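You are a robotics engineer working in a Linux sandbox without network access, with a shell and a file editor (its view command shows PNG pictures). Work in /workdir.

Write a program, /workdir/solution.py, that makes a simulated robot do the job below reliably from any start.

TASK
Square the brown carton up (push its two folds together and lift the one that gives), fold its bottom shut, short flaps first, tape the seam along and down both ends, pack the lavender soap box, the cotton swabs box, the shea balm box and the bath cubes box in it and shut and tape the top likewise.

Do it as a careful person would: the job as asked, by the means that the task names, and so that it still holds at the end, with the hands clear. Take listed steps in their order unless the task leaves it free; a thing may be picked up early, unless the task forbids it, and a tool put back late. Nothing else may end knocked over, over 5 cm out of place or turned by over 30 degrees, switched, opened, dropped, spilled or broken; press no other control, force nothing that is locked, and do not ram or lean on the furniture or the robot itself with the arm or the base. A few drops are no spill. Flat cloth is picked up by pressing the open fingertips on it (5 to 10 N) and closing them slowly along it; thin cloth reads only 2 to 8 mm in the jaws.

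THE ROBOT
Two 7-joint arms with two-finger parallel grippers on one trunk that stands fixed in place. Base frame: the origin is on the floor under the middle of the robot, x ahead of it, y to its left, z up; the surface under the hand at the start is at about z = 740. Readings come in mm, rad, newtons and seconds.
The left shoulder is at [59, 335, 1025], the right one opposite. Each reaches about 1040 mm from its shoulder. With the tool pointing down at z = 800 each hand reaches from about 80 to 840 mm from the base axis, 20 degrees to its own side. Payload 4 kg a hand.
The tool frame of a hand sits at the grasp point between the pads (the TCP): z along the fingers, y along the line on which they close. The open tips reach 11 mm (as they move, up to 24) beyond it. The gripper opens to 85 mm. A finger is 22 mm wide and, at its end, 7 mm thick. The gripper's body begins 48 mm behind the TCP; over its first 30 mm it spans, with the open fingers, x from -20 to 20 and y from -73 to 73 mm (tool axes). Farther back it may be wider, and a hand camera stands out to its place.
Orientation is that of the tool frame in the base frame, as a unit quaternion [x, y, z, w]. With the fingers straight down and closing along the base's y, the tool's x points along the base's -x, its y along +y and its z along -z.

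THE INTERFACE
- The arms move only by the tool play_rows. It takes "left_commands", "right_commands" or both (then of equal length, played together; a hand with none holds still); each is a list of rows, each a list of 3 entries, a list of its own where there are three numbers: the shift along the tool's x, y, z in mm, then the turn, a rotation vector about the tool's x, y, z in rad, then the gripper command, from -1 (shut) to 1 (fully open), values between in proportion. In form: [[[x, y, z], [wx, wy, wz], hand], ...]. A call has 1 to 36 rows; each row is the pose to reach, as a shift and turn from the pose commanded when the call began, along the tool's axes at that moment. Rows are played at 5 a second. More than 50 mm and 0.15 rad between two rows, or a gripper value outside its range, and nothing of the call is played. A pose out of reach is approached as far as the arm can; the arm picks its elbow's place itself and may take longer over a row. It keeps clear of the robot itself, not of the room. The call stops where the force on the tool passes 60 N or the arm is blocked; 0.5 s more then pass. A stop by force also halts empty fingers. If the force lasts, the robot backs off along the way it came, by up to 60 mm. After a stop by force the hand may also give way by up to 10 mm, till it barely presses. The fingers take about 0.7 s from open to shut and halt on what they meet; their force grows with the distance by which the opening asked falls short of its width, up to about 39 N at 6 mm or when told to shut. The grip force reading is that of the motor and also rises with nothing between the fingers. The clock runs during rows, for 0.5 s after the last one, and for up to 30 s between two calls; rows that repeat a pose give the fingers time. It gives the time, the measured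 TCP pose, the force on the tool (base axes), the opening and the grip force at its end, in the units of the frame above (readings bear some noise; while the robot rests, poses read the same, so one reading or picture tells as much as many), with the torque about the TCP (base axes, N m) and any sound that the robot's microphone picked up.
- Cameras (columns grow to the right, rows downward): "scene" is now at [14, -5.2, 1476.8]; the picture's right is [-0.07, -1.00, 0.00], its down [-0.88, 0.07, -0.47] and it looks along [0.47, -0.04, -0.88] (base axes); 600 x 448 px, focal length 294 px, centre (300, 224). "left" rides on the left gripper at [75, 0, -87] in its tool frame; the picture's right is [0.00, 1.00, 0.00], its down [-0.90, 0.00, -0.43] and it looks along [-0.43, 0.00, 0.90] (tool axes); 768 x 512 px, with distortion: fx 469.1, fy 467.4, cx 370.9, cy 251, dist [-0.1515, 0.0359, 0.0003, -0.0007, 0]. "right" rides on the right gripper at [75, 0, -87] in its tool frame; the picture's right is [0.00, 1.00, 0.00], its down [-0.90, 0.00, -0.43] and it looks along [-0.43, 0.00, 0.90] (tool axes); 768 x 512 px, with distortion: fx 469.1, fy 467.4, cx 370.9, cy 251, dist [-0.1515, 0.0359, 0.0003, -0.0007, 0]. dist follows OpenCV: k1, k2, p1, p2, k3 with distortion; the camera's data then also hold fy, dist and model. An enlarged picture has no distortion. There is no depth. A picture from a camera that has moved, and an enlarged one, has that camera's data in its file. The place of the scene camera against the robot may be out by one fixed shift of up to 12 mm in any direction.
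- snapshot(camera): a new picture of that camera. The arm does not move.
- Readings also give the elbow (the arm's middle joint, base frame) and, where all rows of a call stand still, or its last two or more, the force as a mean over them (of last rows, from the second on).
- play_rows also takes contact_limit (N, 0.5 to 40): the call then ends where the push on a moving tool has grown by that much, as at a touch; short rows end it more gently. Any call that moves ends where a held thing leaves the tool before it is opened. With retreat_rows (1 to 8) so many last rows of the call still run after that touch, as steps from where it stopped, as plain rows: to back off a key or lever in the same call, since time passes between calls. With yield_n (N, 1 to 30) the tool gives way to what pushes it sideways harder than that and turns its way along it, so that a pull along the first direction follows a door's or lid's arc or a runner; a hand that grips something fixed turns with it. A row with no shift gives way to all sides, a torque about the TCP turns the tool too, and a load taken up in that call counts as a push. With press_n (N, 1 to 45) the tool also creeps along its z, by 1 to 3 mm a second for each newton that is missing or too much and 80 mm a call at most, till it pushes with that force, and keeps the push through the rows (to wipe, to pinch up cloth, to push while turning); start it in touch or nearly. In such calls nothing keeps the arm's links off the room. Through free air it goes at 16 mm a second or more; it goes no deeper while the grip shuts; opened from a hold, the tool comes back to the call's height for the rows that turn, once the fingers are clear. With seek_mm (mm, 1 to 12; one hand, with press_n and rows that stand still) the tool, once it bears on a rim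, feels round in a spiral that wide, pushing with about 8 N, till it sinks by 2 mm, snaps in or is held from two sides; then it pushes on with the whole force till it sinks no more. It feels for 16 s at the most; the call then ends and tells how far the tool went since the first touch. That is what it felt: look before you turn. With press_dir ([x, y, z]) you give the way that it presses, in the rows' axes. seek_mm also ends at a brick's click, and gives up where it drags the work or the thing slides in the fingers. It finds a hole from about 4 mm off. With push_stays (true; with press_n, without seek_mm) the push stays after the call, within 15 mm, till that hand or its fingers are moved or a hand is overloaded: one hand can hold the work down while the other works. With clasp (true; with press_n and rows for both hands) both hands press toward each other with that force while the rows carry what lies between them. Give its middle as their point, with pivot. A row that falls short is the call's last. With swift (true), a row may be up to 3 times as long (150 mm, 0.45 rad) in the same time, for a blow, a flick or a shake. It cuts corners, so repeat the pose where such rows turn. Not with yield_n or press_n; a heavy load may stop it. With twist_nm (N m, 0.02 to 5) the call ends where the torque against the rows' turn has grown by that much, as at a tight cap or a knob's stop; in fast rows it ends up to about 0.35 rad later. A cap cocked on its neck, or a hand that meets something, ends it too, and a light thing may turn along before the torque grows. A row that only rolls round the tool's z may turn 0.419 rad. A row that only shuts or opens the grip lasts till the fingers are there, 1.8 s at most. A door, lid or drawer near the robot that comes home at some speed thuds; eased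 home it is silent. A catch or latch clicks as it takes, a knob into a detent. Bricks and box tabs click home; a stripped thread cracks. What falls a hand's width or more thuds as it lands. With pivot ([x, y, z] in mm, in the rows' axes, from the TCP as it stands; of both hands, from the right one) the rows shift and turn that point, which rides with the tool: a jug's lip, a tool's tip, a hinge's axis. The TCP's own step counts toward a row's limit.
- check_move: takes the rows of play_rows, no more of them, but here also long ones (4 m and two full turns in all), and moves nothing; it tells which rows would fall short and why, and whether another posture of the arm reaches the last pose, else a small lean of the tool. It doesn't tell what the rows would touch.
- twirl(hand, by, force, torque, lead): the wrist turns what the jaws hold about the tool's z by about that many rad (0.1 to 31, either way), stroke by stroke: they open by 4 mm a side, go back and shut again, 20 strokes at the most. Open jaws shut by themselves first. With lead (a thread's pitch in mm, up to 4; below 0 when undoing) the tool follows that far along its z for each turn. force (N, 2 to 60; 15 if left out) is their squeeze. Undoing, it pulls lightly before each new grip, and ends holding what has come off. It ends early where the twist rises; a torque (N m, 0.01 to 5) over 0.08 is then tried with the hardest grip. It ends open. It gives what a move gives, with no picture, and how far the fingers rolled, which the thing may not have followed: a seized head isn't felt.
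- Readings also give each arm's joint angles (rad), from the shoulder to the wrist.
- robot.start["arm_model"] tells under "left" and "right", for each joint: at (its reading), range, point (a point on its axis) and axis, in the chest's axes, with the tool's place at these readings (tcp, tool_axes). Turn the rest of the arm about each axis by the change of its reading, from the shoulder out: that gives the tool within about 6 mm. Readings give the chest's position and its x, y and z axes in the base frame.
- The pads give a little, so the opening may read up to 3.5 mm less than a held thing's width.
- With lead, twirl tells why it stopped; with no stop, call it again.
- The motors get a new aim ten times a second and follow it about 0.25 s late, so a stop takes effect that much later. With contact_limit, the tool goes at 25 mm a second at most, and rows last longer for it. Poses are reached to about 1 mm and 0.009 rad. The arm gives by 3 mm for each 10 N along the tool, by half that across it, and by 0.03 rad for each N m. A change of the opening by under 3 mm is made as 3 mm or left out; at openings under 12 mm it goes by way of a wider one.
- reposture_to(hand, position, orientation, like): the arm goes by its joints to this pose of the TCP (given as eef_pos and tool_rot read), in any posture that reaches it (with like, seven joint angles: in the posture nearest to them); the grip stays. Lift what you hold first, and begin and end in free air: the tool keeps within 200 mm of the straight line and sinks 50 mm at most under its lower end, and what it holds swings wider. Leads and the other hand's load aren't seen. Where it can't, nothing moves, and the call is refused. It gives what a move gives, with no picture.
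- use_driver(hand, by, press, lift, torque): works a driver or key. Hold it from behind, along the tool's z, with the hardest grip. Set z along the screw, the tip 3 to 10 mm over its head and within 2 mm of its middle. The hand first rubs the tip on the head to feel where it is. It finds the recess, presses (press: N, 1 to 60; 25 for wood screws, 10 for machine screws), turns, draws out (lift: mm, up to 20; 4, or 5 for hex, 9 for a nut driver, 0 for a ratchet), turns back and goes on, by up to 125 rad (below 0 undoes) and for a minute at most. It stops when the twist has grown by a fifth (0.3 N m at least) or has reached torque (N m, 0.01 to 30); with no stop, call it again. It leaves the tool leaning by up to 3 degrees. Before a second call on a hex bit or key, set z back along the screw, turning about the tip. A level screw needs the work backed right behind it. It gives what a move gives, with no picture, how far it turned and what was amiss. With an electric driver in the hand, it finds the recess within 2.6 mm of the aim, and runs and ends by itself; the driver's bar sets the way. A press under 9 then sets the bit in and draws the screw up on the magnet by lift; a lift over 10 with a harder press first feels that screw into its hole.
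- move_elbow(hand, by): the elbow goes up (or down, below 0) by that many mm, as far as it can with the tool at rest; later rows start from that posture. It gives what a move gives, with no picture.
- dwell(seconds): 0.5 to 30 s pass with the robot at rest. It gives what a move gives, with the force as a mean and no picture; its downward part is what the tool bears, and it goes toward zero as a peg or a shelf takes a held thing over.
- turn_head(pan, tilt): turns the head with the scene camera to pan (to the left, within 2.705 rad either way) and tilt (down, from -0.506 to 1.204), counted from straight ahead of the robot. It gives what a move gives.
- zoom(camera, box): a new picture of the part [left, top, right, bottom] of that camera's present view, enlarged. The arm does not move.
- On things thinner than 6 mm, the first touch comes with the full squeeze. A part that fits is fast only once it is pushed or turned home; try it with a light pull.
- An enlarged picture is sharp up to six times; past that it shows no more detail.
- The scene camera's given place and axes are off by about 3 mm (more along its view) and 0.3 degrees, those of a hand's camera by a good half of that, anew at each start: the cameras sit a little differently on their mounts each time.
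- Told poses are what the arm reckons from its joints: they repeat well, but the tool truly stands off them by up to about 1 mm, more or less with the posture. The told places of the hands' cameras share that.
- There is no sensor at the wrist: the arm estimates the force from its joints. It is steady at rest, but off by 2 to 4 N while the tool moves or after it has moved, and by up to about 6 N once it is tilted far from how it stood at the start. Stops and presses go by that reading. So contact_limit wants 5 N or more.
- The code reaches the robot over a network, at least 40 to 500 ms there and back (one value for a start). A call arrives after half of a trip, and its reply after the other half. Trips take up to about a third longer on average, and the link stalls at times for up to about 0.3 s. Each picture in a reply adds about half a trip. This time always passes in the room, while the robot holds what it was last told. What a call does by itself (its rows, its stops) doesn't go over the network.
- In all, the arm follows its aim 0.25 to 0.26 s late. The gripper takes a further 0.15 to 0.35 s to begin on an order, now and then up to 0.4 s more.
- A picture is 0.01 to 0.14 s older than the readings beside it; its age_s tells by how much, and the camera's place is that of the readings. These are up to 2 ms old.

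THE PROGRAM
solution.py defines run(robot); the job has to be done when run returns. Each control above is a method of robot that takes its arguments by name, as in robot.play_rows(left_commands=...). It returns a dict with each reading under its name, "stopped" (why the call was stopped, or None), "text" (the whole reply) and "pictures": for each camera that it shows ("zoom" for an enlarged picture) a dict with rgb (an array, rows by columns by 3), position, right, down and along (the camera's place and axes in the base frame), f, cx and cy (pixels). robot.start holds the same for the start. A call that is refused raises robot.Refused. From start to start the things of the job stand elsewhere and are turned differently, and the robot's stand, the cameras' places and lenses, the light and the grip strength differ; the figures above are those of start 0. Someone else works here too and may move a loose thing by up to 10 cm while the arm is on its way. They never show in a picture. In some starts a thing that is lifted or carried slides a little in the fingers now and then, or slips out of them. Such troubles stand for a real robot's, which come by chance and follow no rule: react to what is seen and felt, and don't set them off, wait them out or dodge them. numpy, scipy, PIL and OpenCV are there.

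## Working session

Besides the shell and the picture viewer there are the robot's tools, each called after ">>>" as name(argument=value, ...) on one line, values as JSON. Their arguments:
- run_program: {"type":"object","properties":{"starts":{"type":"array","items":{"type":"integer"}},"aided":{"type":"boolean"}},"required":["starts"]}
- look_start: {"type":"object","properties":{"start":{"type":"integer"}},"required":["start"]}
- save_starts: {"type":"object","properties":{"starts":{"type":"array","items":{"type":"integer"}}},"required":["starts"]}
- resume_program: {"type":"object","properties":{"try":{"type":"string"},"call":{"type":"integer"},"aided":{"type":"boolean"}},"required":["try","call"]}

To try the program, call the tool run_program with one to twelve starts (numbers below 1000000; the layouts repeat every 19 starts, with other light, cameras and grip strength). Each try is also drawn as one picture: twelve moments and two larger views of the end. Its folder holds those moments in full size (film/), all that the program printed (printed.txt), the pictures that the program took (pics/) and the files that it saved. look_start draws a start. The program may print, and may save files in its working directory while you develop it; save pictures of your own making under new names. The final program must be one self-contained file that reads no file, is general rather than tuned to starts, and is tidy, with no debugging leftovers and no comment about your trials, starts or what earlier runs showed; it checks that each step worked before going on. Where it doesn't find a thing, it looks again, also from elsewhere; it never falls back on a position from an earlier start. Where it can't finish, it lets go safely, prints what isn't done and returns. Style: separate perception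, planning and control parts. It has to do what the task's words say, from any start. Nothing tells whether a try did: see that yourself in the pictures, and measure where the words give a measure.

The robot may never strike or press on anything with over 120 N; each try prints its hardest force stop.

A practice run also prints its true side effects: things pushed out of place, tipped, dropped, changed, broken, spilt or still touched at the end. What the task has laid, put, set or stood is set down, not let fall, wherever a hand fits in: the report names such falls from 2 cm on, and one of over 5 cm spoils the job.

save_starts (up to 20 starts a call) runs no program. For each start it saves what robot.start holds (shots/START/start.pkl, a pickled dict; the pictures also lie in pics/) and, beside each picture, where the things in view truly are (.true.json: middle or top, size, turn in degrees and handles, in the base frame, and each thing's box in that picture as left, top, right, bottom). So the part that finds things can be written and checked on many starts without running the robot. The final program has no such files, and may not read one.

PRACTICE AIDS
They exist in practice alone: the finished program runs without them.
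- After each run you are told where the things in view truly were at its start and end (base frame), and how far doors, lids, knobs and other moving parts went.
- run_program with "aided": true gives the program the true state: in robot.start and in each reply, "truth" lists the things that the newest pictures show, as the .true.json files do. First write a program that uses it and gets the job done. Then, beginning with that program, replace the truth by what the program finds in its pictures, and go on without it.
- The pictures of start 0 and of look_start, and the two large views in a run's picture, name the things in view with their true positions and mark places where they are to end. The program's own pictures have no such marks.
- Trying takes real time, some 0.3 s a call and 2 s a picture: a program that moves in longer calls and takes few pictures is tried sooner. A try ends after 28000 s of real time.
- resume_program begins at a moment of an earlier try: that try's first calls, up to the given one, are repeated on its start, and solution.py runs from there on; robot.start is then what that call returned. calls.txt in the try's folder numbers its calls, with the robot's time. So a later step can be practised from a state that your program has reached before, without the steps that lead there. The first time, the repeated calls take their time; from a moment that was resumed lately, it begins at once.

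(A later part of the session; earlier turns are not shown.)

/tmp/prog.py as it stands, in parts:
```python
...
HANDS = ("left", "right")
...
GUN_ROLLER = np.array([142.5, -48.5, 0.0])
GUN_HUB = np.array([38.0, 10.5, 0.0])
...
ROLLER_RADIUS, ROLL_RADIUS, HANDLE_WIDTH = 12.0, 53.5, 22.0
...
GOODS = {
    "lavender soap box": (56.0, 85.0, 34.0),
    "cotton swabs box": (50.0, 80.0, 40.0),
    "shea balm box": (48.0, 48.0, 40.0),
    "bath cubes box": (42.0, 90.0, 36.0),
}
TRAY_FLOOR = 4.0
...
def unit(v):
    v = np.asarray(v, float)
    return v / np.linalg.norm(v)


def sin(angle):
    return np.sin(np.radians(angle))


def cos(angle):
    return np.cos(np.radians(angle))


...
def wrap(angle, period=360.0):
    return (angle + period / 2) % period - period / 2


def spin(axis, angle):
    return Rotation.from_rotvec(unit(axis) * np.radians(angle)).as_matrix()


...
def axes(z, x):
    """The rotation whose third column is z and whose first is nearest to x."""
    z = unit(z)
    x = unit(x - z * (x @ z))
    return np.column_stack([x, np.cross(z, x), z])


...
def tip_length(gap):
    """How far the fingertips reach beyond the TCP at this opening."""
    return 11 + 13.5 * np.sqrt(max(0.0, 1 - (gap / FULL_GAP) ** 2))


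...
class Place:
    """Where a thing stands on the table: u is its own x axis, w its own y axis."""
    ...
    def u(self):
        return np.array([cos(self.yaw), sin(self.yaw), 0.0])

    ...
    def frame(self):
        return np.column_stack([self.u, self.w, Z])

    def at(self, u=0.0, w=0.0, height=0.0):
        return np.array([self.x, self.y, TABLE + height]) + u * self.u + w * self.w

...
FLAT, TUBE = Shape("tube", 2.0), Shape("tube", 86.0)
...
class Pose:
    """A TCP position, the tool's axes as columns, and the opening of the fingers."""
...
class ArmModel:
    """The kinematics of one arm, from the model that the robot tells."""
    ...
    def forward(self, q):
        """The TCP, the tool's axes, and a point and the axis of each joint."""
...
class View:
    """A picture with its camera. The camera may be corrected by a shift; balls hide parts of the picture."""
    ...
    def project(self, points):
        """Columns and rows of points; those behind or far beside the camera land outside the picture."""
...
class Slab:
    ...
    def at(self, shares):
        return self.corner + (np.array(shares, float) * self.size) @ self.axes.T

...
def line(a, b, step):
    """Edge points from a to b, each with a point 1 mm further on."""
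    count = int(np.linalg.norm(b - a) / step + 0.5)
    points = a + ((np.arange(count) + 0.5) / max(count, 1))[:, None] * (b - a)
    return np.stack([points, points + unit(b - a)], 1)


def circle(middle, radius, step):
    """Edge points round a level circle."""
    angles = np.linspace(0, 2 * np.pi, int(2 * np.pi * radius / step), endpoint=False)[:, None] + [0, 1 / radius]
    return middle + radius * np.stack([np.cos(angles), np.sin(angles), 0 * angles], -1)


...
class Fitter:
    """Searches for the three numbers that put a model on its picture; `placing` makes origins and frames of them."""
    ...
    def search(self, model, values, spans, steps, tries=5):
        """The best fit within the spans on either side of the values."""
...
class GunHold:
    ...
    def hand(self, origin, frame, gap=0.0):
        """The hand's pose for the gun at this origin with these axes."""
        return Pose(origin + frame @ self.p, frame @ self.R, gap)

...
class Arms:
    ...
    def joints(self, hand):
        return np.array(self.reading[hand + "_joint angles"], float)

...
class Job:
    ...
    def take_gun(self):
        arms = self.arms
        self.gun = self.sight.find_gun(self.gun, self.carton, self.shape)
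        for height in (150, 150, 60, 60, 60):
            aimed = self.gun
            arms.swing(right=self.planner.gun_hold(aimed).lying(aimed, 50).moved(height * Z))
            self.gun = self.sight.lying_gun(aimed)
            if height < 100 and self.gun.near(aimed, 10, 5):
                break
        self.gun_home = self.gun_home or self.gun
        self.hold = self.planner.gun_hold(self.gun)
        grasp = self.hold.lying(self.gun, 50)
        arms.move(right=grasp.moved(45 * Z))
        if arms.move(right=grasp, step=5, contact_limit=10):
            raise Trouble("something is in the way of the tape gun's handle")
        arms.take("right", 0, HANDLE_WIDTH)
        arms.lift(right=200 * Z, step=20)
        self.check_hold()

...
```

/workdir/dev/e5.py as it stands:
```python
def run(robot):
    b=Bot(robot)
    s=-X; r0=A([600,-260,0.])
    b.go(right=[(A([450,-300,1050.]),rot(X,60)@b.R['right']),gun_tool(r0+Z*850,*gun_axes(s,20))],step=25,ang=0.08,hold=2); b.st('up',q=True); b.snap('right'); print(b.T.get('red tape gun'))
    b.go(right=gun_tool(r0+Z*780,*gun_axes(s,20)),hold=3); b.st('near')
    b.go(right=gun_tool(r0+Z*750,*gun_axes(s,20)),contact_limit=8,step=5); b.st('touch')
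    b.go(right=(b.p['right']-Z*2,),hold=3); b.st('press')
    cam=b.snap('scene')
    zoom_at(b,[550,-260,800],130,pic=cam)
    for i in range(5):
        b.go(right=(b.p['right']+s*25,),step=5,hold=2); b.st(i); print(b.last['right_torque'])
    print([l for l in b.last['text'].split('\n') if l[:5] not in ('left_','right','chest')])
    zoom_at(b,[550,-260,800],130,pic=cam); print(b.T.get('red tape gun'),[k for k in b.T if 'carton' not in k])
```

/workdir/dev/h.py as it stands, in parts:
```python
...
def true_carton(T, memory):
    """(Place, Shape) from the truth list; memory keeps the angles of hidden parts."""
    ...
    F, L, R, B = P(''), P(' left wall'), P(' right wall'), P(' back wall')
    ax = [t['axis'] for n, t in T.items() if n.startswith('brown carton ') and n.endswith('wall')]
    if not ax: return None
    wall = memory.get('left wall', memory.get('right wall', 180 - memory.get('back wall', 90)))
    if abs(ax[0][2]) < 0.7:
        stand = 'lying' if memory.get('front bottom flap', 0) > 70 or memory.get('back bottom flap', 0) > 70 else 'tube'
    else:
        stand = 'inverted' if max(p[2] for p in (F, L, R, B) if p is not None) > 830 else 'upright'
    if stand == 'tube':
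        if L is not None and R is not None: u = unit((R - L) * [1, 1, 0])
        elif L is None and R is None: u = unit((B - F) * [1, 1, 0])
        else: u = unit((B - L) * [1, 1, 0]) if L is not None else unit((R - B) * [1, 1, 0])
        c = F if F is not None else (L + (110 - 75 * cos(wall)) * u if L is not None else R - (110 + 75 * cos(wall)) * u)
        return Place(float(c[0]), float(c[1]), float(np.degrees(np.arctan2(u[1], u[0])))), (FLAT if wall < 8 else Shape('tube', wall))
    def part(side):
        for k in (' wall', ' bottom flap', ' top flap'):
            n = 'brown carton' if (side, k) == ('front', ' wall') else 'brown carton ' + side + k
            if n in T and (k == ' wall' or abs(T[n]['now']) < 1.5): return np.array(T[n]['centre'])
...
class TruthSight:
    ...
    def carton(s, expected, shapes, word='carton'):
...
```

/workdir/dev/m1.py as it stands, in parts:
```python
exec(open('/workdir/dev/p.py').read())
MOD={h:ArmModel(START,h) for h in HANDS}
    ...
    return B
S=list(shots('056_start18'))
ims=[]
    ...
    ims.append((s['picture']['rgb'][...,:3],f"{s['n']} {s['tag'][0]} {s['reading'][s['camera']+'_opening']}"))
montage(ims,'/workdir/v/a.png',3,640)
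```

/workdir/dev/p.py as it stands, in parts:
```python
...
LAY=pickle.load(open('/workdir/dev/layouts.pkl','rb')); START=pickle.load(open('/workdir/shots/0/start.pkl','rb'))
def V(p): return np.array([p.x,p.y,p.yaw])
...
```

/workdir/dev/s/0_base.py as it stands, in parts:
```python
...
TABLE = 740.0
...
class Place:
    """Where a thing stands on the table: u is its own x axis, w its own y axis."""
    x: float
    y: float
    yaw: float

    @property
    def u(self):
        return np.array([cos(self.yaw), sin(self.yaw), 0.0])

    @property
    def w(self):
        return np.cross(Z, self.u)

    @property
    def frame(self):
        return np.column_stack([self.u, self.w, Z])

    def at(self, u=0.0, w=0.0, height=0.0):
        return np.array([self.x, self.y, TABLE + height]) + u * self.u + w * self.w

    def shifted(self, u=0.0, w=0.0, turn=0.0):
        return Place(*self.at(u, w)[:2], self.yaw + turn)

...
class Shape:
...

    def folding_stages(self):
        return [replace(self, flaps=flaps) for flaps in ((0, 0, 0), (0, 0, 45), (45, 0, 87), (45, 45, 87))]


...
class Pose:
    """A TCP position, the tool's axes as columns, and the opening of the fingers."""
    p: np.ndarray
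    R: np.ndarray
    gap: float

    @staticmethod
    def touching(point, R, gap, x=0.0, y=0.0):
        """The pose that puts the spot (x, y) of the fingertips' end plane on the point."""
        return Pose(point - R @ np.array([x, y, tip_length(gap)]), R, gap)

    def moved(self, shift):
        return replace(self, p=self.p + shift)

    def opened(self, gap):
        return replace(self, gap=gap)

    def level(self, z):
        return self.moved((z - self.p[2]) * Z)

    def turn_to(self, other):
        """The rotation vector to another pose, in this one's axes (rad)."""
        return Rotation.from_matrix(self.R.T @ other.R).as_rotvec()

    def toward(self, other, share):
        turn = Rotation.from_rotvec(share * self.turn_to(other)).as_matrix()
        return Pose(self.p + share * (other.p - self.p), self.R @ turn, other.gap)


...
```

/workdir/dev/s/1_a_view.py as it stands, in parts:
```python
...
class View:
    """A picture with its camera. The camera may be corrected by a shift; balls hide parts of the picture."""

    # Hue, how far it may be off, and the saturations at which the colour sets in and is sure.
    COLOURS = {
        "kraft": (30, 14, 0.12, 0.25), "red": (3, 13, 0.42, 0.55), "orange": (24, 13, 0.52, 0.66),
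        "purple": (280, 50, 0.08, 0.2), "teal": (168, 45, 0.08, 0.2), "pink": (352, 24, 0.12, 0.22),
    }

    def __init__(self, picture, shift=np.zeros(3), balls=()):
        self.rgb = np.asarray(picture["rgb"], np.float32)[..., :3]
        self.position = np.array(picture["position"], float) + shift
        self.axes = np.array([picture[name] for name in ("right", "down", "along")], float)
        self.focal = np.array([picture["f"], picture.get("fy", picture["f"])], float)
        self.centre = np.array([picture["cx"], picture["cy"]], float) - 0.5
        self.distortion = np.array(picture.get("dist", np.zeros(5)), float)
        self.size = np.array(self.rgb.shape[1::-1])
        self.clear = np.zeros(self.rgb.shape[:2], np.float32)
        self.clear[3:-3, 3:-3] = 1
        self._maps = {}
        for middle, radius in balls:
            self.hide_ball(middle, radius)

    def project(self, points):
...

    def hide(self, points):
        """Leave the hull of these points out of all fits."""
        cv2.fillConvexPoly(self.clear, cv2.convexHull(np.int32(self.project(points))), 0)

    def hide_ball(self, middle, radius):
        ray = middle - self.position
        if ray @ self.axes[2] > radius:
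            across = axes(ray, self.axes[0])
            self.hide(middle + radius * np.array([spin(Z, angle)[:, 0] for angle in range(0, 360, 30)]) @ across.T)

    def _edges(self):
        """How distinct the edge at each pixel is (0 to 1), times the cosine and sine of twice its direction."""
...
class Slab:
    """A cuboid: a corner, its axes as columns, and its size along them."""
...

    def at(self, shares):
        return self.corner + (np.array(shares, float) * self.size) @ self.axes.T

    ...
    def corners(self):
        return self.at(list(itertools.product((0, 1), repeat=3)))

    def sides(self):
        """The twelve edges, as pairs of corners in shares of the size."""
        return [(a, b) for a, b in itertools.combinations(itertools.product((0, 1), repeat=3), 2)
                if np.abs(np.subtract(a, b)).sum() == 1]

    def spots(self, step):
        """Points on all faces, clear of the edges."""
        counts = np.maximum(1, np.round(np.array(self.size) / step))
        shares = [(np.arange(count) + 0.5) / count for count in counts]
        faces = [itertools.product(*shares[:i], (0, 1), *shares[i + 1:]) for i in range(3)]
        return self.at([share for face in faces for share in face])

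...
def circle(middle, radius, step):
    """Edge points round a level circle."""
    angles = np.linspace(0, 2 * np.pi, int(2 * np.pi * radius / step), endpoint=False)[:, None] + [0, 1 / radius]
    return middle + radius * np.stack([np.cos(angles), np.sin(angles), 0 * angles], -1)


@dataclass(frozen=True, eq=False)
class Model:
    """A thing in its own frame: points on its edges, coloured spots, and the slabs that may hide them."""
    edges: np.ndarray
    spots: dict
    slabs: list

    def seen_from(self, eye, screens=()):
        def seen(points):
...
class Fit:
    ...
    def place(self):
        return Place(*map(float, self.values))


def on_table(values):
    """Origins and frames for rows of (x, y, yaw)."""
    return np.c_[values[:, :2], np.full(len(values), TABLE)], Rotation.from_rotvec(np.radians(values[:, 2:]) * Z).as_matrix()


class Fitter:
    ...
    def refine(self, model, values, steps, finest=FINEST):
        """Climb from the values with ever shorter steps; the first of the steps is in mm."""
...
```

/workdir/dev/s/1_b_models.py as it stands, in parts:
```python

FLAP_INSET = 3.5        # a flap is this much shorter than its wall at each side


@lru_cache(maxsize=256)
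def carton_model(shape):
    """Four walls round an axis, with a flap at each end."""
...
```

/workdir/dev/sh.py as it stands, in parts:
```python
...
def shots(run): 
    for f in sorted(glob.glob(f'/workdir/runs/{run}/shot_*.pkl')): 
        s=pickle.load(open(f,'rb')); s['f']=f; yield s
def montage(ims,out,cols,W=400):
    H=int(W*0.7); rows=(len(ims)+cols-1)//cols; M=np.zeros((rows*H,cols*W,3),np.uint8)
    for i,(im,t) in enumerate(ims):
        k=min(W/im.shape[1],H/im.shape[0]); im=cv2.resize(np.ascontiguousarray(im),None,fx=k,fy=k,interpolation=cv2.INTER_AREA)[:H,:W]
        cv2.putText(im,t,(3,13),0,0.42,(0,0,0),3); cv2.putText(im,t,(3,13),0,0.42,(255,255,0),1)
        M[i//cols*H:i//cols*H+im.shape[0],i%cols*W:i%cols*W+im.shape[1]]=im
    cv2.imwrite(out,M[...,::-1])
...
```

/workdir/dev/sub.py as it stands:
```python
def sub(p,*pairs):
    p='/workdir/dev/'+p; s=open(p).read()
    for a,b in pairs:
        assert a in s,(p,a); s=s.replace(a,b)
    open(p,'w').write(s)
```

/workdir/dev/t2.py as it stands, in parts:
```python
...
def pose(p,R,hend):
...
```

```bash
cd /workdir; export OMP_NUM_THREADS=1 OPENBLAS_NUM_THREADS=1; cat > dev/m2.py <<'E'
exec(open('/workdir/dev/p.py').read())
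def rect(view,origin,frame,z,x0,x1,y0,y1,k=3):
    xs,ys=np.meshgrid(np.arange(x0,x1,1/k),np.arange(y1,y0,-1/k))
    P=origin+np.dstack([xs,ys,0*xs+z])@frame.T
    im=cv2.remap(np.uint8(view.rgb),np.float32(view.project(P)),None,cv2.INTER_CUBIC)
    for x in range(x0//20*20+20,x1,20): cv2.line(im,(int((x-x0)*k),0),(int((x-x0)*k),8),(0,255,0)); cv2.putText(im,str(x),(int((x-x0)*k)-10,20),0,0.35,(0,255,0))
    for y in range(y0//20*20+20,y1,20): cv2.line(im,(0,int((y1-y)*k)),(8,int((y1-y)*k)),(0,255,0)); cv2.putText(im,str(y),(10,int((y1-y)*k)+4),0,0.35,(0,255,0))
    def C(c,r,col=(0,255,255)):
        for a in range(0,360,10): cv2.circle(im,(int((c[0]+r*cos(a)-x0)*k),int((y1-c[1]-r*sin(a))*k)),1,col,-1)
    C((38,10.5),53.5);C((38,10.5),37);C((38,10.5),14);C((142.5,-48.5),12)
    for x in range(-150,-19,5):
        for y in (-26.5,-6.5): cv2.circle(im,(int((x-x0)*k),int((y1-y)*k)),1,(0,255,255),-1)
    return im
ims=[]
for run in ('056_start18','056_start16','056_start2'):
    S=list(shots(run))
    G=[s for s in S if s['tag'][0]=='gun' and s['camera']=='right'][:3:2]+[s for s in S if s['tag'][0]=='find_gun'][:1]
    for s in G:
        t=s['truth']['red tape gun']; g=Place(*t['centre'][:2],t['yaw']); print(t)
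        ims.append((rect(View(s['picture']),g.at(0,0,29),g.frame,26,-160,165,-80,80,2),str(s['n'])))
M=np.vstack([np.hstack([i for i,_ in ims[k:k+3]]) for k in (0,3,6)]); cv2.imwrite('/workdir/v/a.png',M[...,::-1])
E
python3 dev/m2.py
```

```text
{'name': 'red tape gun', 'centre': [450.0, -443.0, 769.0], 'size': [307.0, 125.0, 58.0], 'yaw': -6.0, 'tilt': 0, 'foot_top_z': [740.0, 798.0], 'handles': [[355.0, -450.0, 769.0]]}
{'name': 'red tape gun', 'centre': [450.0, -443.0, 769.0], 'size': [307.0, 125.0, 58.0], 'yaw': -6.0, 'tilt': 0, 'foot_top_z': [740.0, 798.0], 'handles': [[355.0, -450.0, 769.0]]}
{'name': 'red tape gun', 'centre': [450.0, -443.0, 769.0], 'size': [307.0, 125.0, 58.0], 'yaw': -6.0, 'tilt': 0, 'foot_top_z': [740.0, 798.0], 'handles': [[355.0, -450.0, 769.0]]}
{'name': 'red tape gun', 'centre': [443.0, -463.0, 769.0], 'size': [307.0, 125.0, 58.0], 'yaw': 16.0, 'tilt': 0, 'foot_top_z': [740.0, 798.0], 'handles': [[358.0, -506.0, 769.0]]}
{'name': 'red tape gun', 'centre': [443.0, -463.0, 769.0], 'size': [307.0, 125.0, 58.0], 'yaw': 16.0, 'tilt': 0, 'foot_top_z': [740.0, 798.0], 'handles': [[358.0, -506.0, 769.0]]}
{'name': 'red tape gun', 'centre': [443.0, -463.0, 769.0], 'size': [307.0, 125.0, 58.0], 'yaw': 16.0, 'tilt': 0, 'foot_top_z': [740.0, 798.0], 'handles': [[358.0, -506.0, 769.0]]}
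{'name': 'red tape gun', 'centre': [399.0, -570.0, 769.0], 'size': [307.0, 125.0, 58.0], 'yaw': -20.0, 'tilt': 0, 'foot_top_z': [740.0, 798.0], 'handles': [[306.0, -555.0, 769.0]]}
{'name': 'red tape gun', 'centre': [399.0, -570.0, 769.0], 'size': [307.0, 125.0, 58.0], 'yaw': -20.0, 'tilt': 0, 'foot_top_z': [740.0, 798.0], 'handles': [[306.0, -555.0, 769.0]]}
{'name': 'red tape gun', 'centre': [399.0, -570.0, 769.0], 'size': [307.0, 125.0, 58.0], 'yaw': -20.0, 'tilt': 0, 'foot_top_z': [740.0, 798.0], 'handles': [[306.0, -555.0, 769.0]]}
```

View /workdir/v/a.png

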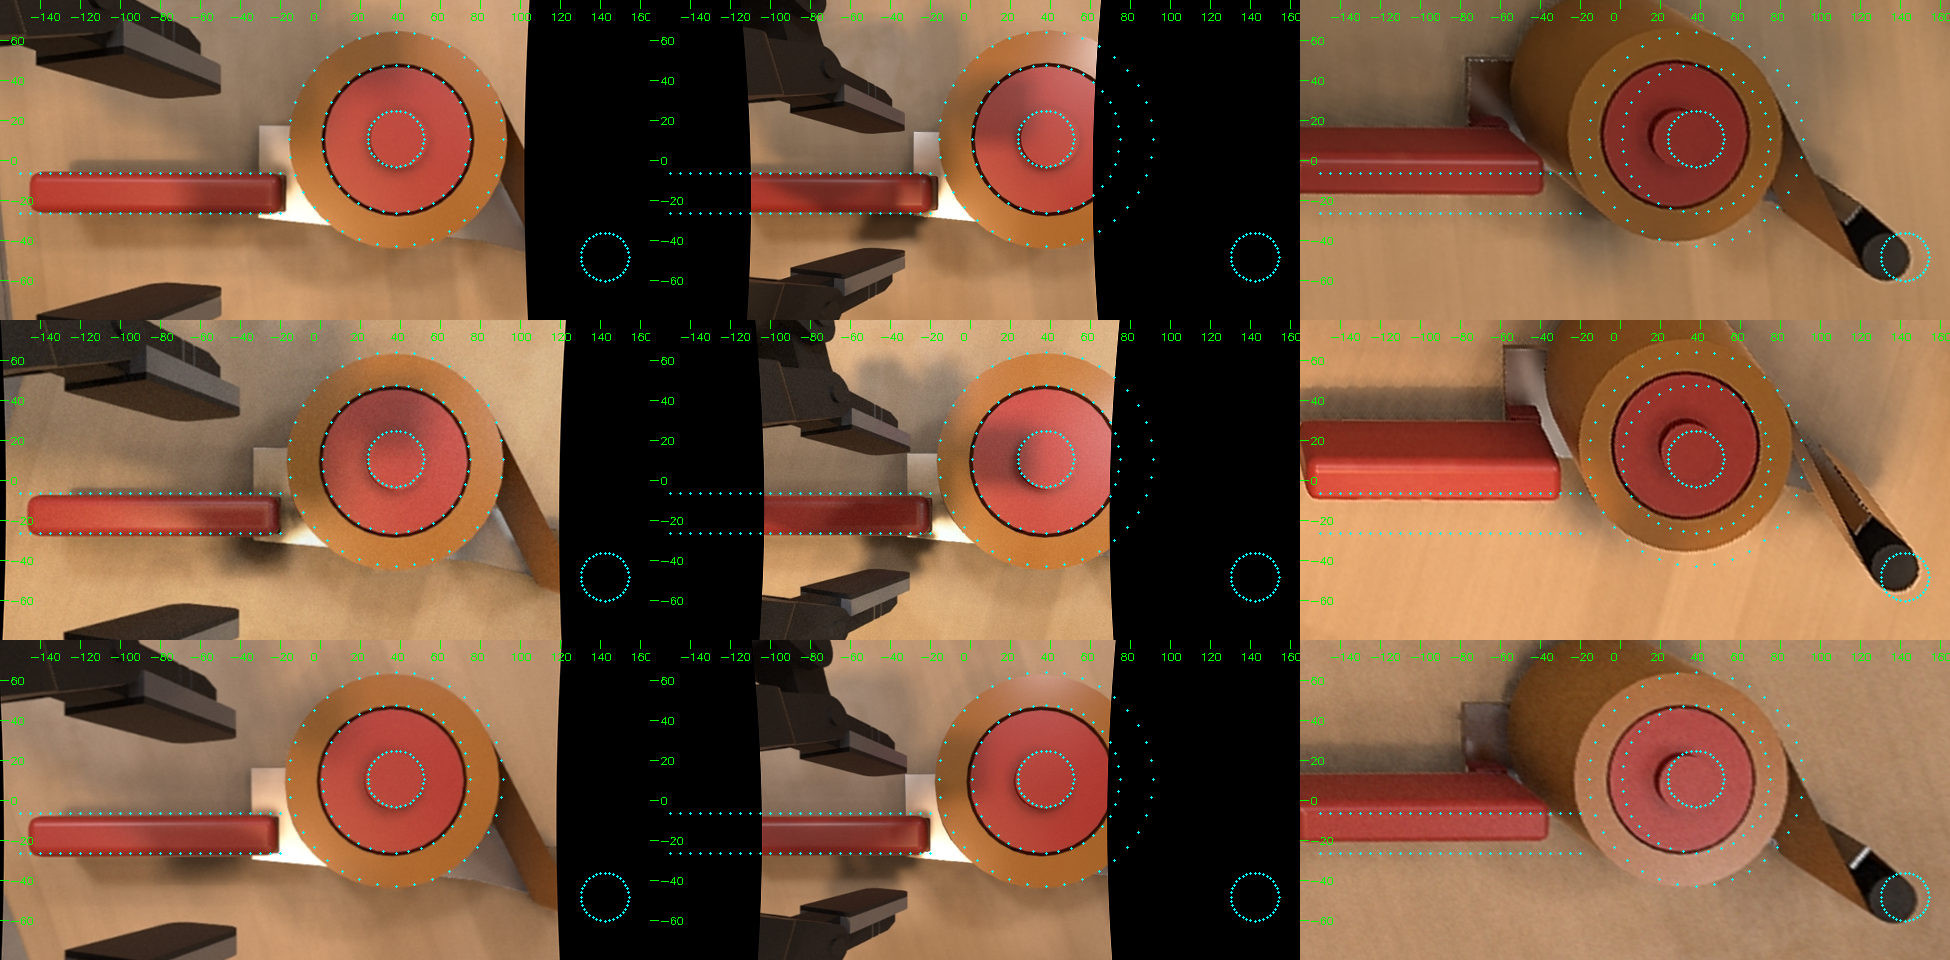

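```bash
cd /workdir; export OMP_NUM_THREADS=1 OPENBLAS_NUM_THREADS=1; python3 - <<'E'
exec(open('dev/sub.py').read())
sub('s/1_a_view.py',
('"""A picture with its camera. The camera may be corrected by a shift; balls hide parts of the picture."""',
 '"""A picture with its camera, whose place may be corrected by a shift. Hulls of points hide parts of it."""'),
('def __init__(self, picture, shift=np.zeros(3), balls=()):','def __init__(self, picture, shift=(0, 0, 0), hulls=()):'),
('''        for middle, radius in balls:
            self.hide_ball(middle, radius)
''','''        for points in hulls:
            if np.min((points - self.position) @ self.axes[2]) > 10:
                cv2.fillConvexPoly(self.clear, cv2.convexHull(np.int32(self.project(points))), 0)
'''),
('''    def hide(self, points):
        """Leave the hull of these points out of all fits."""
        cv2.fillConvexPoly(self.clear, cv2.convexHull(np.int32(self.project(points))), 0)

    def hide_ball(self, middle, radius):
        ray = middle - self.position
        if ray @ self.axes[2] > radius:
            across = axes(ray, self.axes[0])
            self.hide(middle + radius * np.array([spin(Z, angle)[:, 0] for angle in range(0, 360, 30)]) @ across.T)

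''',''),
('''    def at(self, shares):
        return self.corner +''','''    @staticmethod
    def spanning(x, y, z):
        low, high = np.array([x, y, z], float).T
        return Slab(low, np.eye(3), tuple(high - low))

    def at(self, shares):
        return self.corner +'''),
('''    def spots(self, step):''','''    def edges(self, step):
        return np.concatenate([line(*self.at(pair), step) for pair in self.sides()])

    def spots(self, step):'''),
('''    angles = np.linspace(0, 2 * np.pi, int(2 * np.pi * radius / step), endpoint=False)[:, None] + [0, 1 / radius]
    return middle + radius * np.stack([np.cos(angles), np.sin(angles), 0 * angles], -1)
''','''    angles = np.linspace(0, 2 * np.pi, int(2 * np.pi * radius / step), endpoint=False)[:, None] + [0, 1 / radius]
    return middle + radius * np.stack([np.cos(angles), np.sin(angles), 0 * angles], -1)


def loop(corners, step):
    """Edge points round a polygon."""
    return np.concatenate([line(a, b, step) for a, b in zip(corners, np.roll(corners, -1, 0))])


def rectangle(half_x, half_y, z=0.0):
    return np.array([(-half_x, -half_y, z), (half_x, -half_y, z), (half_x, half_y, z), (-half_x, half_y, z)])
'''))
s=open('dev/s/1_b_models.py').read()
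s+='''

def gun_model():
    hub, roller = GUN_HUB + 25 * Z, GUN_ROLLER + 25 * Z
    handle = Slab.spanning((-152, -22), (-27, -6), (-16, 16))
    edges = [circle(hub, radius, 5) for radius in (ROLL_RADIUS, 38, 36)] + [circle(roller, ROLLER_RADIUS, 5), handle.edges(7)]
    red = np.vstack([handle.spots(12)] + [circle(hub, radius, 12)[:, 0] for radius in (8, 20, 31)])
    return Model(np.concatenate(edges), {"red": red, "black": circle(roller, 7, 5)[:, 0]}, [handle])


def tray_model():
    spots = {"grey": loop(rectangle(TRAY_HALF[0] - 10, TRAY_HALF[1] - 10, TRAY_FLOOR), 25)[:, 0],
             "kraft": loop(rectangle(TRAY_HALF[0] + 14, TRAY_HALF[1] + 14), 25)[:, 0]}
    return Model(loop(rectangle(*TRAY_HALF, TRAY_RIM), 8), spots, [])


def leaflet_model():
    def upright(points):
        return points[..., :1] * X + (points[..., 1:2] + LEAFLET_HALF[1]) * LEAFLET_UP

    margin = loop(rectangle(LEAFLET_HALF[0] - 12, LEAFLET_HALF[1] - 12), 20)[:, 0]
    return Model(upright(loop(rectangle(*LEAFLET_HALF), 8)), {"paper": upright(margin)}, [])


def table_edge_model():
    """A stretch of the table's front edge along y, with wood beyond it and the dark room before it."""
    edge = line(-350 * Y, 350 * Y, 8)
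    return Model(edge, {"kraft": edge[::2, 0] + 12 * X, "grey": edge[::2, 0] - 45 * X}, [])


def box_model(name, size):
    slab = Slab.spanning((-size[0] / 2, size[0] / 2), (-size[1] / 2, size[1] / 2), (0, size[2]))
    return Model(slab.edges(4), {BOX_COLOURS[name]: slab.spots(11)}, [slab])


def ball(middle, radius):
    return middle + radius * np.array([unit(way) for way in itertools.product((-1, 0, 1), repeat=3) if any(way)])


def arm_hulls(joints, pose):
    """Sets of points whose hulls cover an arm, from the points of its joints and the pose of its hand."""
    half, tip = pose.gap / 2, tip_length(pose.gap)
    sections = [((half - 1, tip + 1), (half + 10, tip + 1), (half + 17, tip - 40), (half - 1, tip - 40)),
                ((half, tip - 36), (half + 30, tip - 36), (76, half / 2 - 60), (76, -75), (half, -75)),
                ((-60, -60), (60, -60), (60, -110), (-60, -110))]
    hulls = [np.array([(x, side * y, z) for y, z in section for x in (-depth, depth)])
             for section, depth in zip(sections, (13, 21, 21)) for side in (-1, 1)]
    hulls += [Slab.spanning((-55, 98), (-20, 20), (-165, -78)).corners(), Slab.spanning((-40, 78), (-49, 49), (-165, -100)).corners()]
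    hulls = [pose.p + points @ pose.R.T for points in hulls]
    chain = [joints[1], joints[3], joints[5], pose.p - 160 * pose.R[:, 2]]
    for a, b, radius in zip(chain, chain[1:], (85, 75, 58)):
        stops = np.linspace(a, b, 5)
        hulls += [np.vstack([ball(p, radius), ball(q, radius)]) for p, q in zip(stops, stops[1:])]
    return hulls
'''
s=s.replace('''FLAP_INSET = 3.5        # a flap is this much shorter than its wall at each side
''','''FLAP_INSET = 3.5        # a flap is this much shorter than its wall at each side
TRAY_HALF, TRAY_RIM = (100.0, 140.0), 12.0
LEAFLET_HALF, LEAFLET_UP, LEAFLET_DEPTH = (210.0, 148.5), unit(0.5 * Y + Z), 193.0
BOX_COLOURS = dict(zip(GOODS, ("purple", "teal", "orange", "pink")))
''')
open('dev/s/1_b_models.py','w').write(s)
E
cat >> dev/p.py <<'E'

MOD={h:ArmModel(START,h) for h in HANDS}
def hand_pose(r,h): return Pose(np.array(r[h+'_eef_pos'],float),Rotation.from_quat(r[h+'_tool_rot']).as_matrix(),float(r[h+'_opening']))
def hulls_of(s): return [x for h in HANDS for x in arm_hulls(MOD[h].forward(np.array(s['reading'][h+'_joint angles']))[2],hand_pose(s['reading'],h))]
def view_of(s,shift=(0,0,0)): return View(s['picture'],shift,hulls_of(s))
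def masked(v): return np.uint8(v.rgb*(0.55+0.45*v.clear[...,None])+(1-v.clear[...,None])*[0,0,90])
E
cat > dev/m1.py <<'E'
exec(open('/workdir/dev/p.py').read())
S=list(shots('056_start18'))
ims=[]
for n in (13,64,89,97,197,6,12,17,40,53,66,98,200,136,146,165):
    s=[s for s in S if s['n']>=n][0]
    ims.append((masked(view_of(s)),f"{s['n']} {s['tag'][0]}"))
montage(ims,'/workdir/v/a.png',4,480)
E
python3 dev/m1.py
```

```text
(no output)
```

View /workdir/v/a.png

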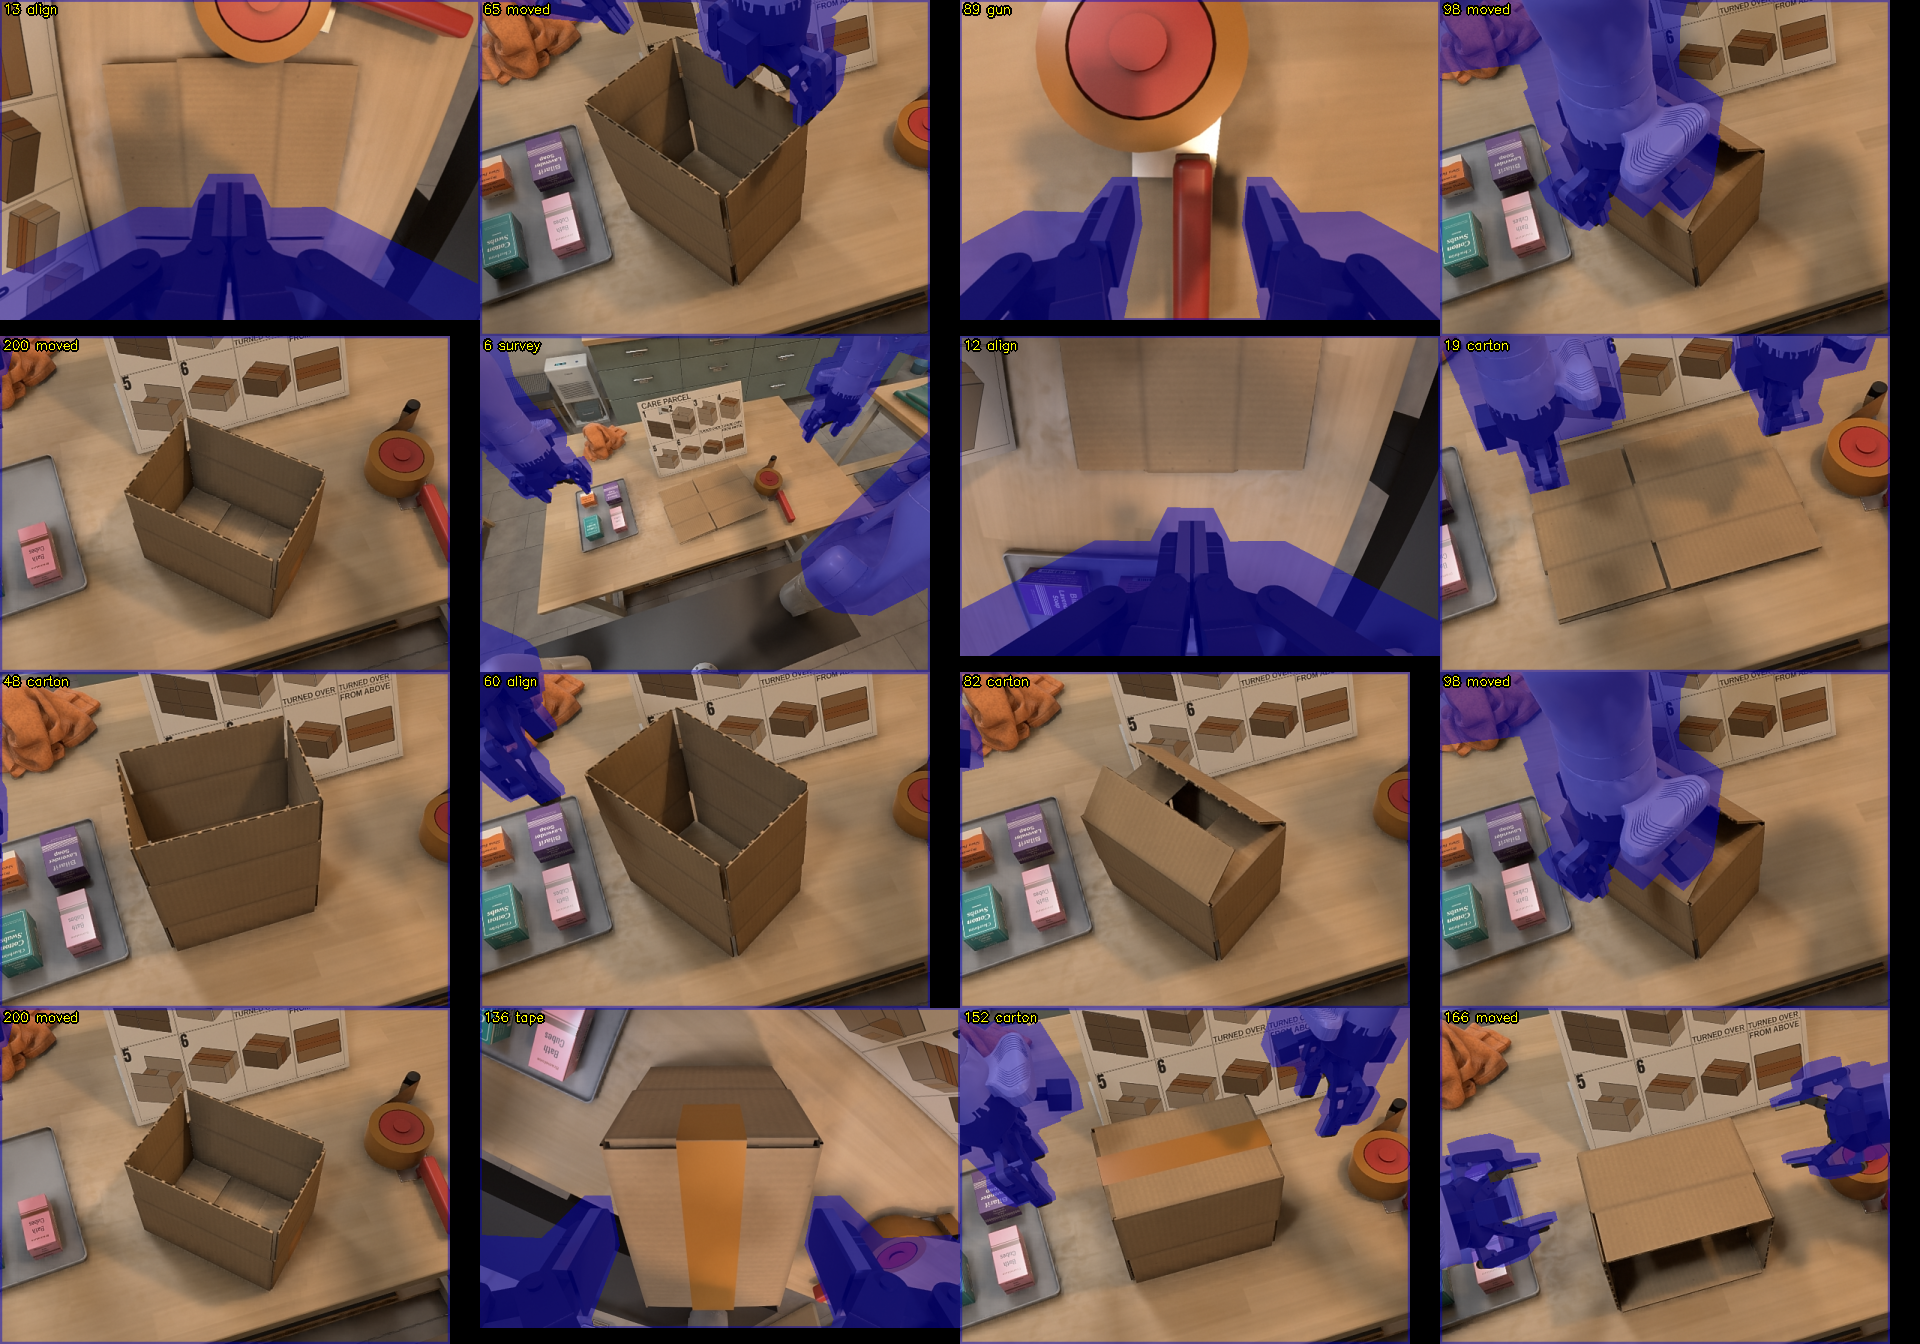

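```bash
cd /workdir; export OMP_NUM_THREADS=1 OPENBLAS_NUM_THREADS=1; python3 - <<'E'
exec(open('dev/sub.py').read())
sub('s/1_b_models.py',('((half, tip - 36), (half + 30, tip - 36), (76, half / 2 - 60), (76, -75), (half, -75)),','((half, tip - 36), (half + 19, tip - 36), (half / 3 + 62, half / 2 - 64), (76, -80), (half, -80)),'),('(13, 21, 21)','(13, 20, 21)'))
E
cat > dev/m3.py <<'E'
exec(open('/workdir/dev/p.py').read())
runs=sorted(glob.glob('/workdir/runs/05[56]_start*'))
def leaf_place(L): c,u=L['leaf']; return Place(c[0],c[1],np.degrees(np.arctan2(u[1],u[0])))
for r in runs:
    k=int(r.split('start')[1]); L=LAY[k%19]; s=next(shots(r.split('/')[-1])); v=view_of(s); F=Fitter([v]); o=f'{k:3d}'
    T=s['truth']; flat=true_carton(T,{})[0]; g=T.get('red tape gun'); g=Place(*g['centre'][:2],g['yaw']) if g else Place(*L['gun'])
    for name,model,mid,span,step,true,per in (('flat',carton_model(FLAT),(460,-170,-90),(240,260,45),(12,12,4),flat,360),
        ('gun',gun_model(),(460,-560,0),(220,260,45),(12,12,7.5),g,360),
        ('tray',tray_model(),(500,180,0),(240,240,90),(16,16,6),Place(*L['tray'][0][:2],L['tray'][1]),180),
        ('leaf',leaflet_model(),(700,-220,-90),(200,240,36),(14,14,4),leaf_place(L),360),
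        ('edge',table_edge_model(),(270,-170,0),(170,0,12),(6,6,2),Place(L['edge'],-170,0),360)):
        t0=time.time(); f=F.search(model,mid,span,step); d=f.values-V(true); d[2]=wrap(d[2],per)
        o+=f' |{name} {d[0]:3.0f} {d[1]:3.0f} {d[2]:4.1f} e{f.edges:.2f} c{f.colour:.2f} {time.time()-t0:.1f}s'
    print(o)
E
python3 dev/m3.py
```

```text
  0 |flat  -5   8  0.2 e0.33 c0.00 0.7s |gun  11  -3  0.3 e0.53 c0.83 0.5s |tray -11   0  0.2 e0.40 c0.76 0.4s |leaf  -8   7  0.0 e0.49 c0.81 0.3s |edge   4   0 -0.2 e0.73 c0.52 0.0s
 12 |flat  -8   4  0.4 e0.35 c0.00 0.6s |gun   4 -12  0.5 e0.51 c0.92 0.4s |tray -12  -1 -0.0 e0.42 c0.98 0.4s |leaf  -3   5 -0.1 e0.31 c0.95 0.3s |edge   1   0 -0.1 e0.78 c0.88 0.0s
  7 |flat  -7   7  0.4 e0.35 c0.00 0.6s |gun   8  -8  0.0 e0.51 c0.92 0.4s |tray -11  -2 -0.1 e0.48 c0.90 0.4s |leaf  -2   4  1.7 e0.38 c0.97 0.3s |edge   2  -1  0.2 e0.78 c0.86 0.0s
  1 |flat  -5   5 -0.1 e0.33 c0.00 0.6s |gun   8  -8 -0.6 e0.47 c0.78 0.4s |tray  -4  -4 -0.7 e0.46 c0.93 0.4s |leaf  -4  12 -0.7 e0.36 c0.66 0.3s |edge  -2  -8 -0.4 e0.59 c0.73 0.0s
 10 |flat   1  -0  0.1 e0.32 c0.00 0.6s |gun  12 -16 -0.3 e0.45 c0.85 0.5s |tray   0  -6 -0.1 e0.44 c0.89 0.4s |leaf   9  -2 -1.1 e0.43 c0.23 0.3s |edge   0  24 -0.3 e0.75 c0.71 0.1s
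 12 |flat  -8   4  0.4 e0.35 c0.00 0.6s |gun   4 -12  0.5 e0.51 c0.92 0.4s |tray -12  -1 -0.0 e0.42 c0.98 0.4s |leaf  -3   5 -0.1 e0.31 c0.95 0.3s |edge   1   0 -0.1 e0.78 c0.88 0.0s
 16 |flat  -1   2 -0.1 e0.37 c0.00 0.6s |gun  11 -13 -0.2 e0.48 c0.87 0.4s |tray  -2  -2  0.4 e0.44 c0.94 0.4s |leaf   4  -1 -0.3 e0.51 c0.60 0.3s |edge  -1  -8 -0.2 e0.56 c0.53 0.0s
 17 |flat -10  -4 -0.6 e0.34 c0.00 0.6s |gun  11 -30  0.2 e0.42 c0.95 0.5s |tray -12  -9  0.5 e0.48 c0.98 0.4s |leaf  -5   7  1.8 e0.43 c0.90 0.3s |edge -43  -4  0.0 e0.66 c0.50 0.0s
 18 |flat  -6   3  0.2 e0.40 c0.00 0.6s |gun   9 -14  0.1 e0.53 c0.92 0.4s |tray  -8  -2  0.3 e0.47 c0.97 0.4s |leaf   5   3 -0.6 e0.38 c0.46 0.3s |edge -27  -0  0.0 e0.71 c0.55 0.0s
  2 |flat  -5  -1  0.2 e0.31 c0.00 0.6s |gun  10 -22  0.6 e0.42 c0.94 0.4s |tray  -9 -10  0.1 e0.47 c0.92 0.4s |leaf   2  -5  0.2 e0.45 c0.99 0.3s |edge   1  21 -0.1 e0.64 c0.83 0.0s
 26 |flat  -4   9  0.3 e0.33 c0.00 0.7s |gun  12  -8  0.2 e0.45 c0.86 0.4s |tray  -6   4 -0.3 e0.47 c0.90 0.4s |leaf   8  10 -0.1 e0.29 c0.77 0.3s |edge   4  16  0.1 e0.76 c0.80 0.0sTraceback (most recent call last):
  File "/workdir/dev/m3.py", line 6, in <module>
    T=s['truth']; flat=true_carton(T,{})[0]; g=T.get('red tape gun'); g=Place(*g['centre'][:2],g['yaw']) if g else Place(*L['gun'])
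                       ~~~~~~~~~~~^^^^^^
  File "<string>", line 16, in true_carton
TypeError: unsupported operand type(s) for -: 'float' and 'NoneType'
```

```bash
cd /workdir; export OMP_NUM_THREADS=1 OPENBLAS_NUM_THREADS=1; python3 - <<'E'
exec(open('dev/sub.py').read())
sub('s/1_a_view.py',('''def on_table(values):
    """Origins and frames for rows of (x, y, yaw)."""
    return np.c_[values[:, :2], np.full(len(values), TABLE)], Rotation.from_rotvec(np.radians(values[:, 2:]) * Z).as_matrix()
''','''def on_table(values, height=0.0):
    """Origins and frames for rows of (x, y, yaw)."""
    frames = Rotation.from_rotvec(np.radians(values[:, 2:]) * Z).as_matrix()
    return np.c_[values[:, :2], np.full(len(values), TABLE + height)], frames
'''))
sub('s/0_base.py',('''    def at(self, u=0.0, w=0.0, height=0.0):''','''    @property
    def values(self):
        return np.array([self.x, self.y, self.yaw])

    def at(self, u=0.0, w=0.0, height=0.0):'''),
('''    def folding_stages(self):''','''    def variants(self, step):
        """The shapes in which one of the angles that only springiness sets is a step more or less."""
        near, far, short = self.flaps
        if self.stand == "tube":
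            return [replace(self, wall=self.wall + change) for change in (-step, step) if 8 < self.wall + change < 100]
        return [replace(self, flaps=flaps) for change in (-step, step)
                for flaps, angle in (((near + change, far, short), near), ((near, far + change, short), far))
                if 0 < angle < 90 and 0 < angle + change < 90]

    def folding_stages(self):'''))
sub('h.py',("""    if stand == 'tube':
        if L is not None""","""    if stand == 'tube' and F is not None and abs(wall) < 8:
        t = T['brown carton']; return Place(float(F[0]), float(F[1]), float(wrap(t['yaw'] + 90, 180) - 90)), FLAT
    if stand == 'tube':
        if L is not None"""))
open('dev/s/1_c_find.py','w').write('''

def fit_carton(views, expected, shapes, reach, turn):
    """The best fit of the carton in one of the shapes, and that shape with its loose angles adjusted."""
    fitter, step = Fitter(views), 8 if reach < 60 else 11
    fit, shape = max(((fitter.search(carton_model(shape), expected.values, (reach, reach, turn), (step, step, step / 2.5)), shape)
                      for shape in shapes), key=lambda option: option[0].score)
    for step in (8, 8, 8, 4, 4, 2) * (shape != FLAT):
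        options = [(fitter.refine(carton_model(other), fit.values, (1, 1, 0.4), finest=0.5), other)
                   for other in shape.variants(step)]
        fit, shape = max([(fit, shape)] + options, key=lambda option: option[0].score)
    return fit, shape


def camera_error(view, carton, shape):
    """How far the view's camera has to be shifted for the carton to be seen where it is."""
    def placing(shifts):
        return carton.at() - shifts, np.tile(carton.frame, (len(shifts), 1, 1))

    return Fitter([view], placing).search(carton_model(shape), (0, 0, 0), (18, 18, 15), (3, 3, 3))
''')
E
cat > dev/m4.py <<'E'
exec(open('/workdir/dev/p.py').read())
runs=sorted(glob.glob('/workdir/runs/05[56]_start*')); SH={}
for r in runs:
    S=list(shots(r.split('/')[-1])); A=[s for s in S if s['tag'][0]=='align']
    if len(A)<3: continue
    try: true=true_carton(A[0]['truth'],{})[0]
    except Exception: continue
    exp=true.shifted(6,-5,1.5); o=r.split('/')[-1]
    for vs in ([A[1]],[A[2]],A[1:3]):
        f,_=fit_carton([view_of(s) for s in vs],exp,[FLAT],24,6); d=true.frame.T@(f.place.at()-true.at())
        o+=f' |{d[0]:4.1f} {d[1]:4.1f} {wrap(f.place.yaw-true.yaw):4.1f} e{f.edges:.2f} n{f.seen:.0f}'
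    clear=[s for s in S if s['tag'][0]=='carton'][0]
    for s in (A[0],clear):
        g=camera_error(view_of(s),f.place,FLAT); o+=f' | {g.values} e{g.edges:.2f}'
    SH[r.split('/')[-1]]=g.values
    print(o)
pickle.dump(SH,open('/workdir/dev/shifts.pkl','wb'))
E
python3 dev/m4.py
```

```text
055_start0 |-2.7 -0.7 -0.2 e0.41 n64 | 1.9  1.2 -0.4 e0.59 n116 | 8.0  0.7 -0.3 e0.46 n178 | [ -3.  -15.   13.2] e0.39 | [ -3. -15.  13.] e0.38
055_start7 |-2.8 -0.2  0.2 e0.44 n66 | 8.0 -2.3  0.4 e0.42 n116 | 8.1 -0.7  0.0 e0.33 n180 | [  6.8 -14.    6.2] e0.35 | [  4.5 -12.2  10.2] e0.38
056_start1 | 1.7  0.3 -0.2 e0.37 n64 | 0.3  3.5 -0.2 e0.45 n115 | 0.3  0.1 -0.3 e0.39 n179 | [-2.5 -2.2 11.5] e0.36 | [-3.  -2.  12.2] e0.38
056_start10 | 0.8 -0.2 -0.5 e0.38 n64 |-0.3 -1.6 -0.2 e0.48 n115 | 0.0 -0.3 -0.4 e0.39 n179 | [-3.5  0.5  5. ] e0.38 | [-3.5  0.2  5. ] e0.38
056_start12 |-0.6 -1.1 -0.3 e0.29 n64 | 8.9 -1.2 -0.2 e0.53 n117 | 2.7 -1.1 -0.2 e0.37 n180 | [ 4.2 -5.5  6.8] e0.38 | [ 4.2 -5.2  6.8] e0.37
056_start16 |-0.8 -2.5  0.0 e0.34 n64 | 5.8  2.0  0.1 e0.34 n116 |-0.8 -2.7 -0.1 e0.38 n179 | [-3.8 -1.   5.5] e0.41 | [-4.2 -0.8  6.5] e0.41
056_start17 | 1.2 -0.1  0.5 e0.35 n64 |-1.6 -0.8  0.4 e0.47 n114 |-1.5 -0.6  0.4 e0.37 n179 | [4.2 7.8 3. ] e0.40 | [4.2 7.8 3. ] e0.42
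056_start18 |-2.7  0.3 -0.1 e0.47 n64 | 1.5  3.1 -0.6 e0.39 n115 | 1.6  0.1 -0.6 e0.34 n180 | [ 6.8 -4.2  0.2] e0.40 | [ 6.2 -4.   1. ] e0.39
056_start2 | 0.5  0.7  0.3 e0.46 n64 |-0.8 -0.9  0.5 e0.54 n115 |-0.7  0.3  0.3 e0.45 n179 | [2.5 3.5 4.8] e0.34 | [2.2 3.8 5.2] e0.35
056_start26 |-0.4  0.4  0.3 e0.45 n64 |-2.5 -1.4  0.2 e0.51 n115 |-2.6  0.3  0.1 e0.42 n179 | [ 1.8 -6.5  2. ] e0.39 | [ 0.2 -4.8  5. ] e0.40
056_start8 |-0.7  1.2  0.1 e0.39 n64 | 1.2 -0.0  0.2 e0.58 n116 | 1.2  0.7  0.1 e0.45 n180 | [ 2.8 -6.5  9.8] e0.38 | [ 2.8 -6.5  9.8] e0.39
```

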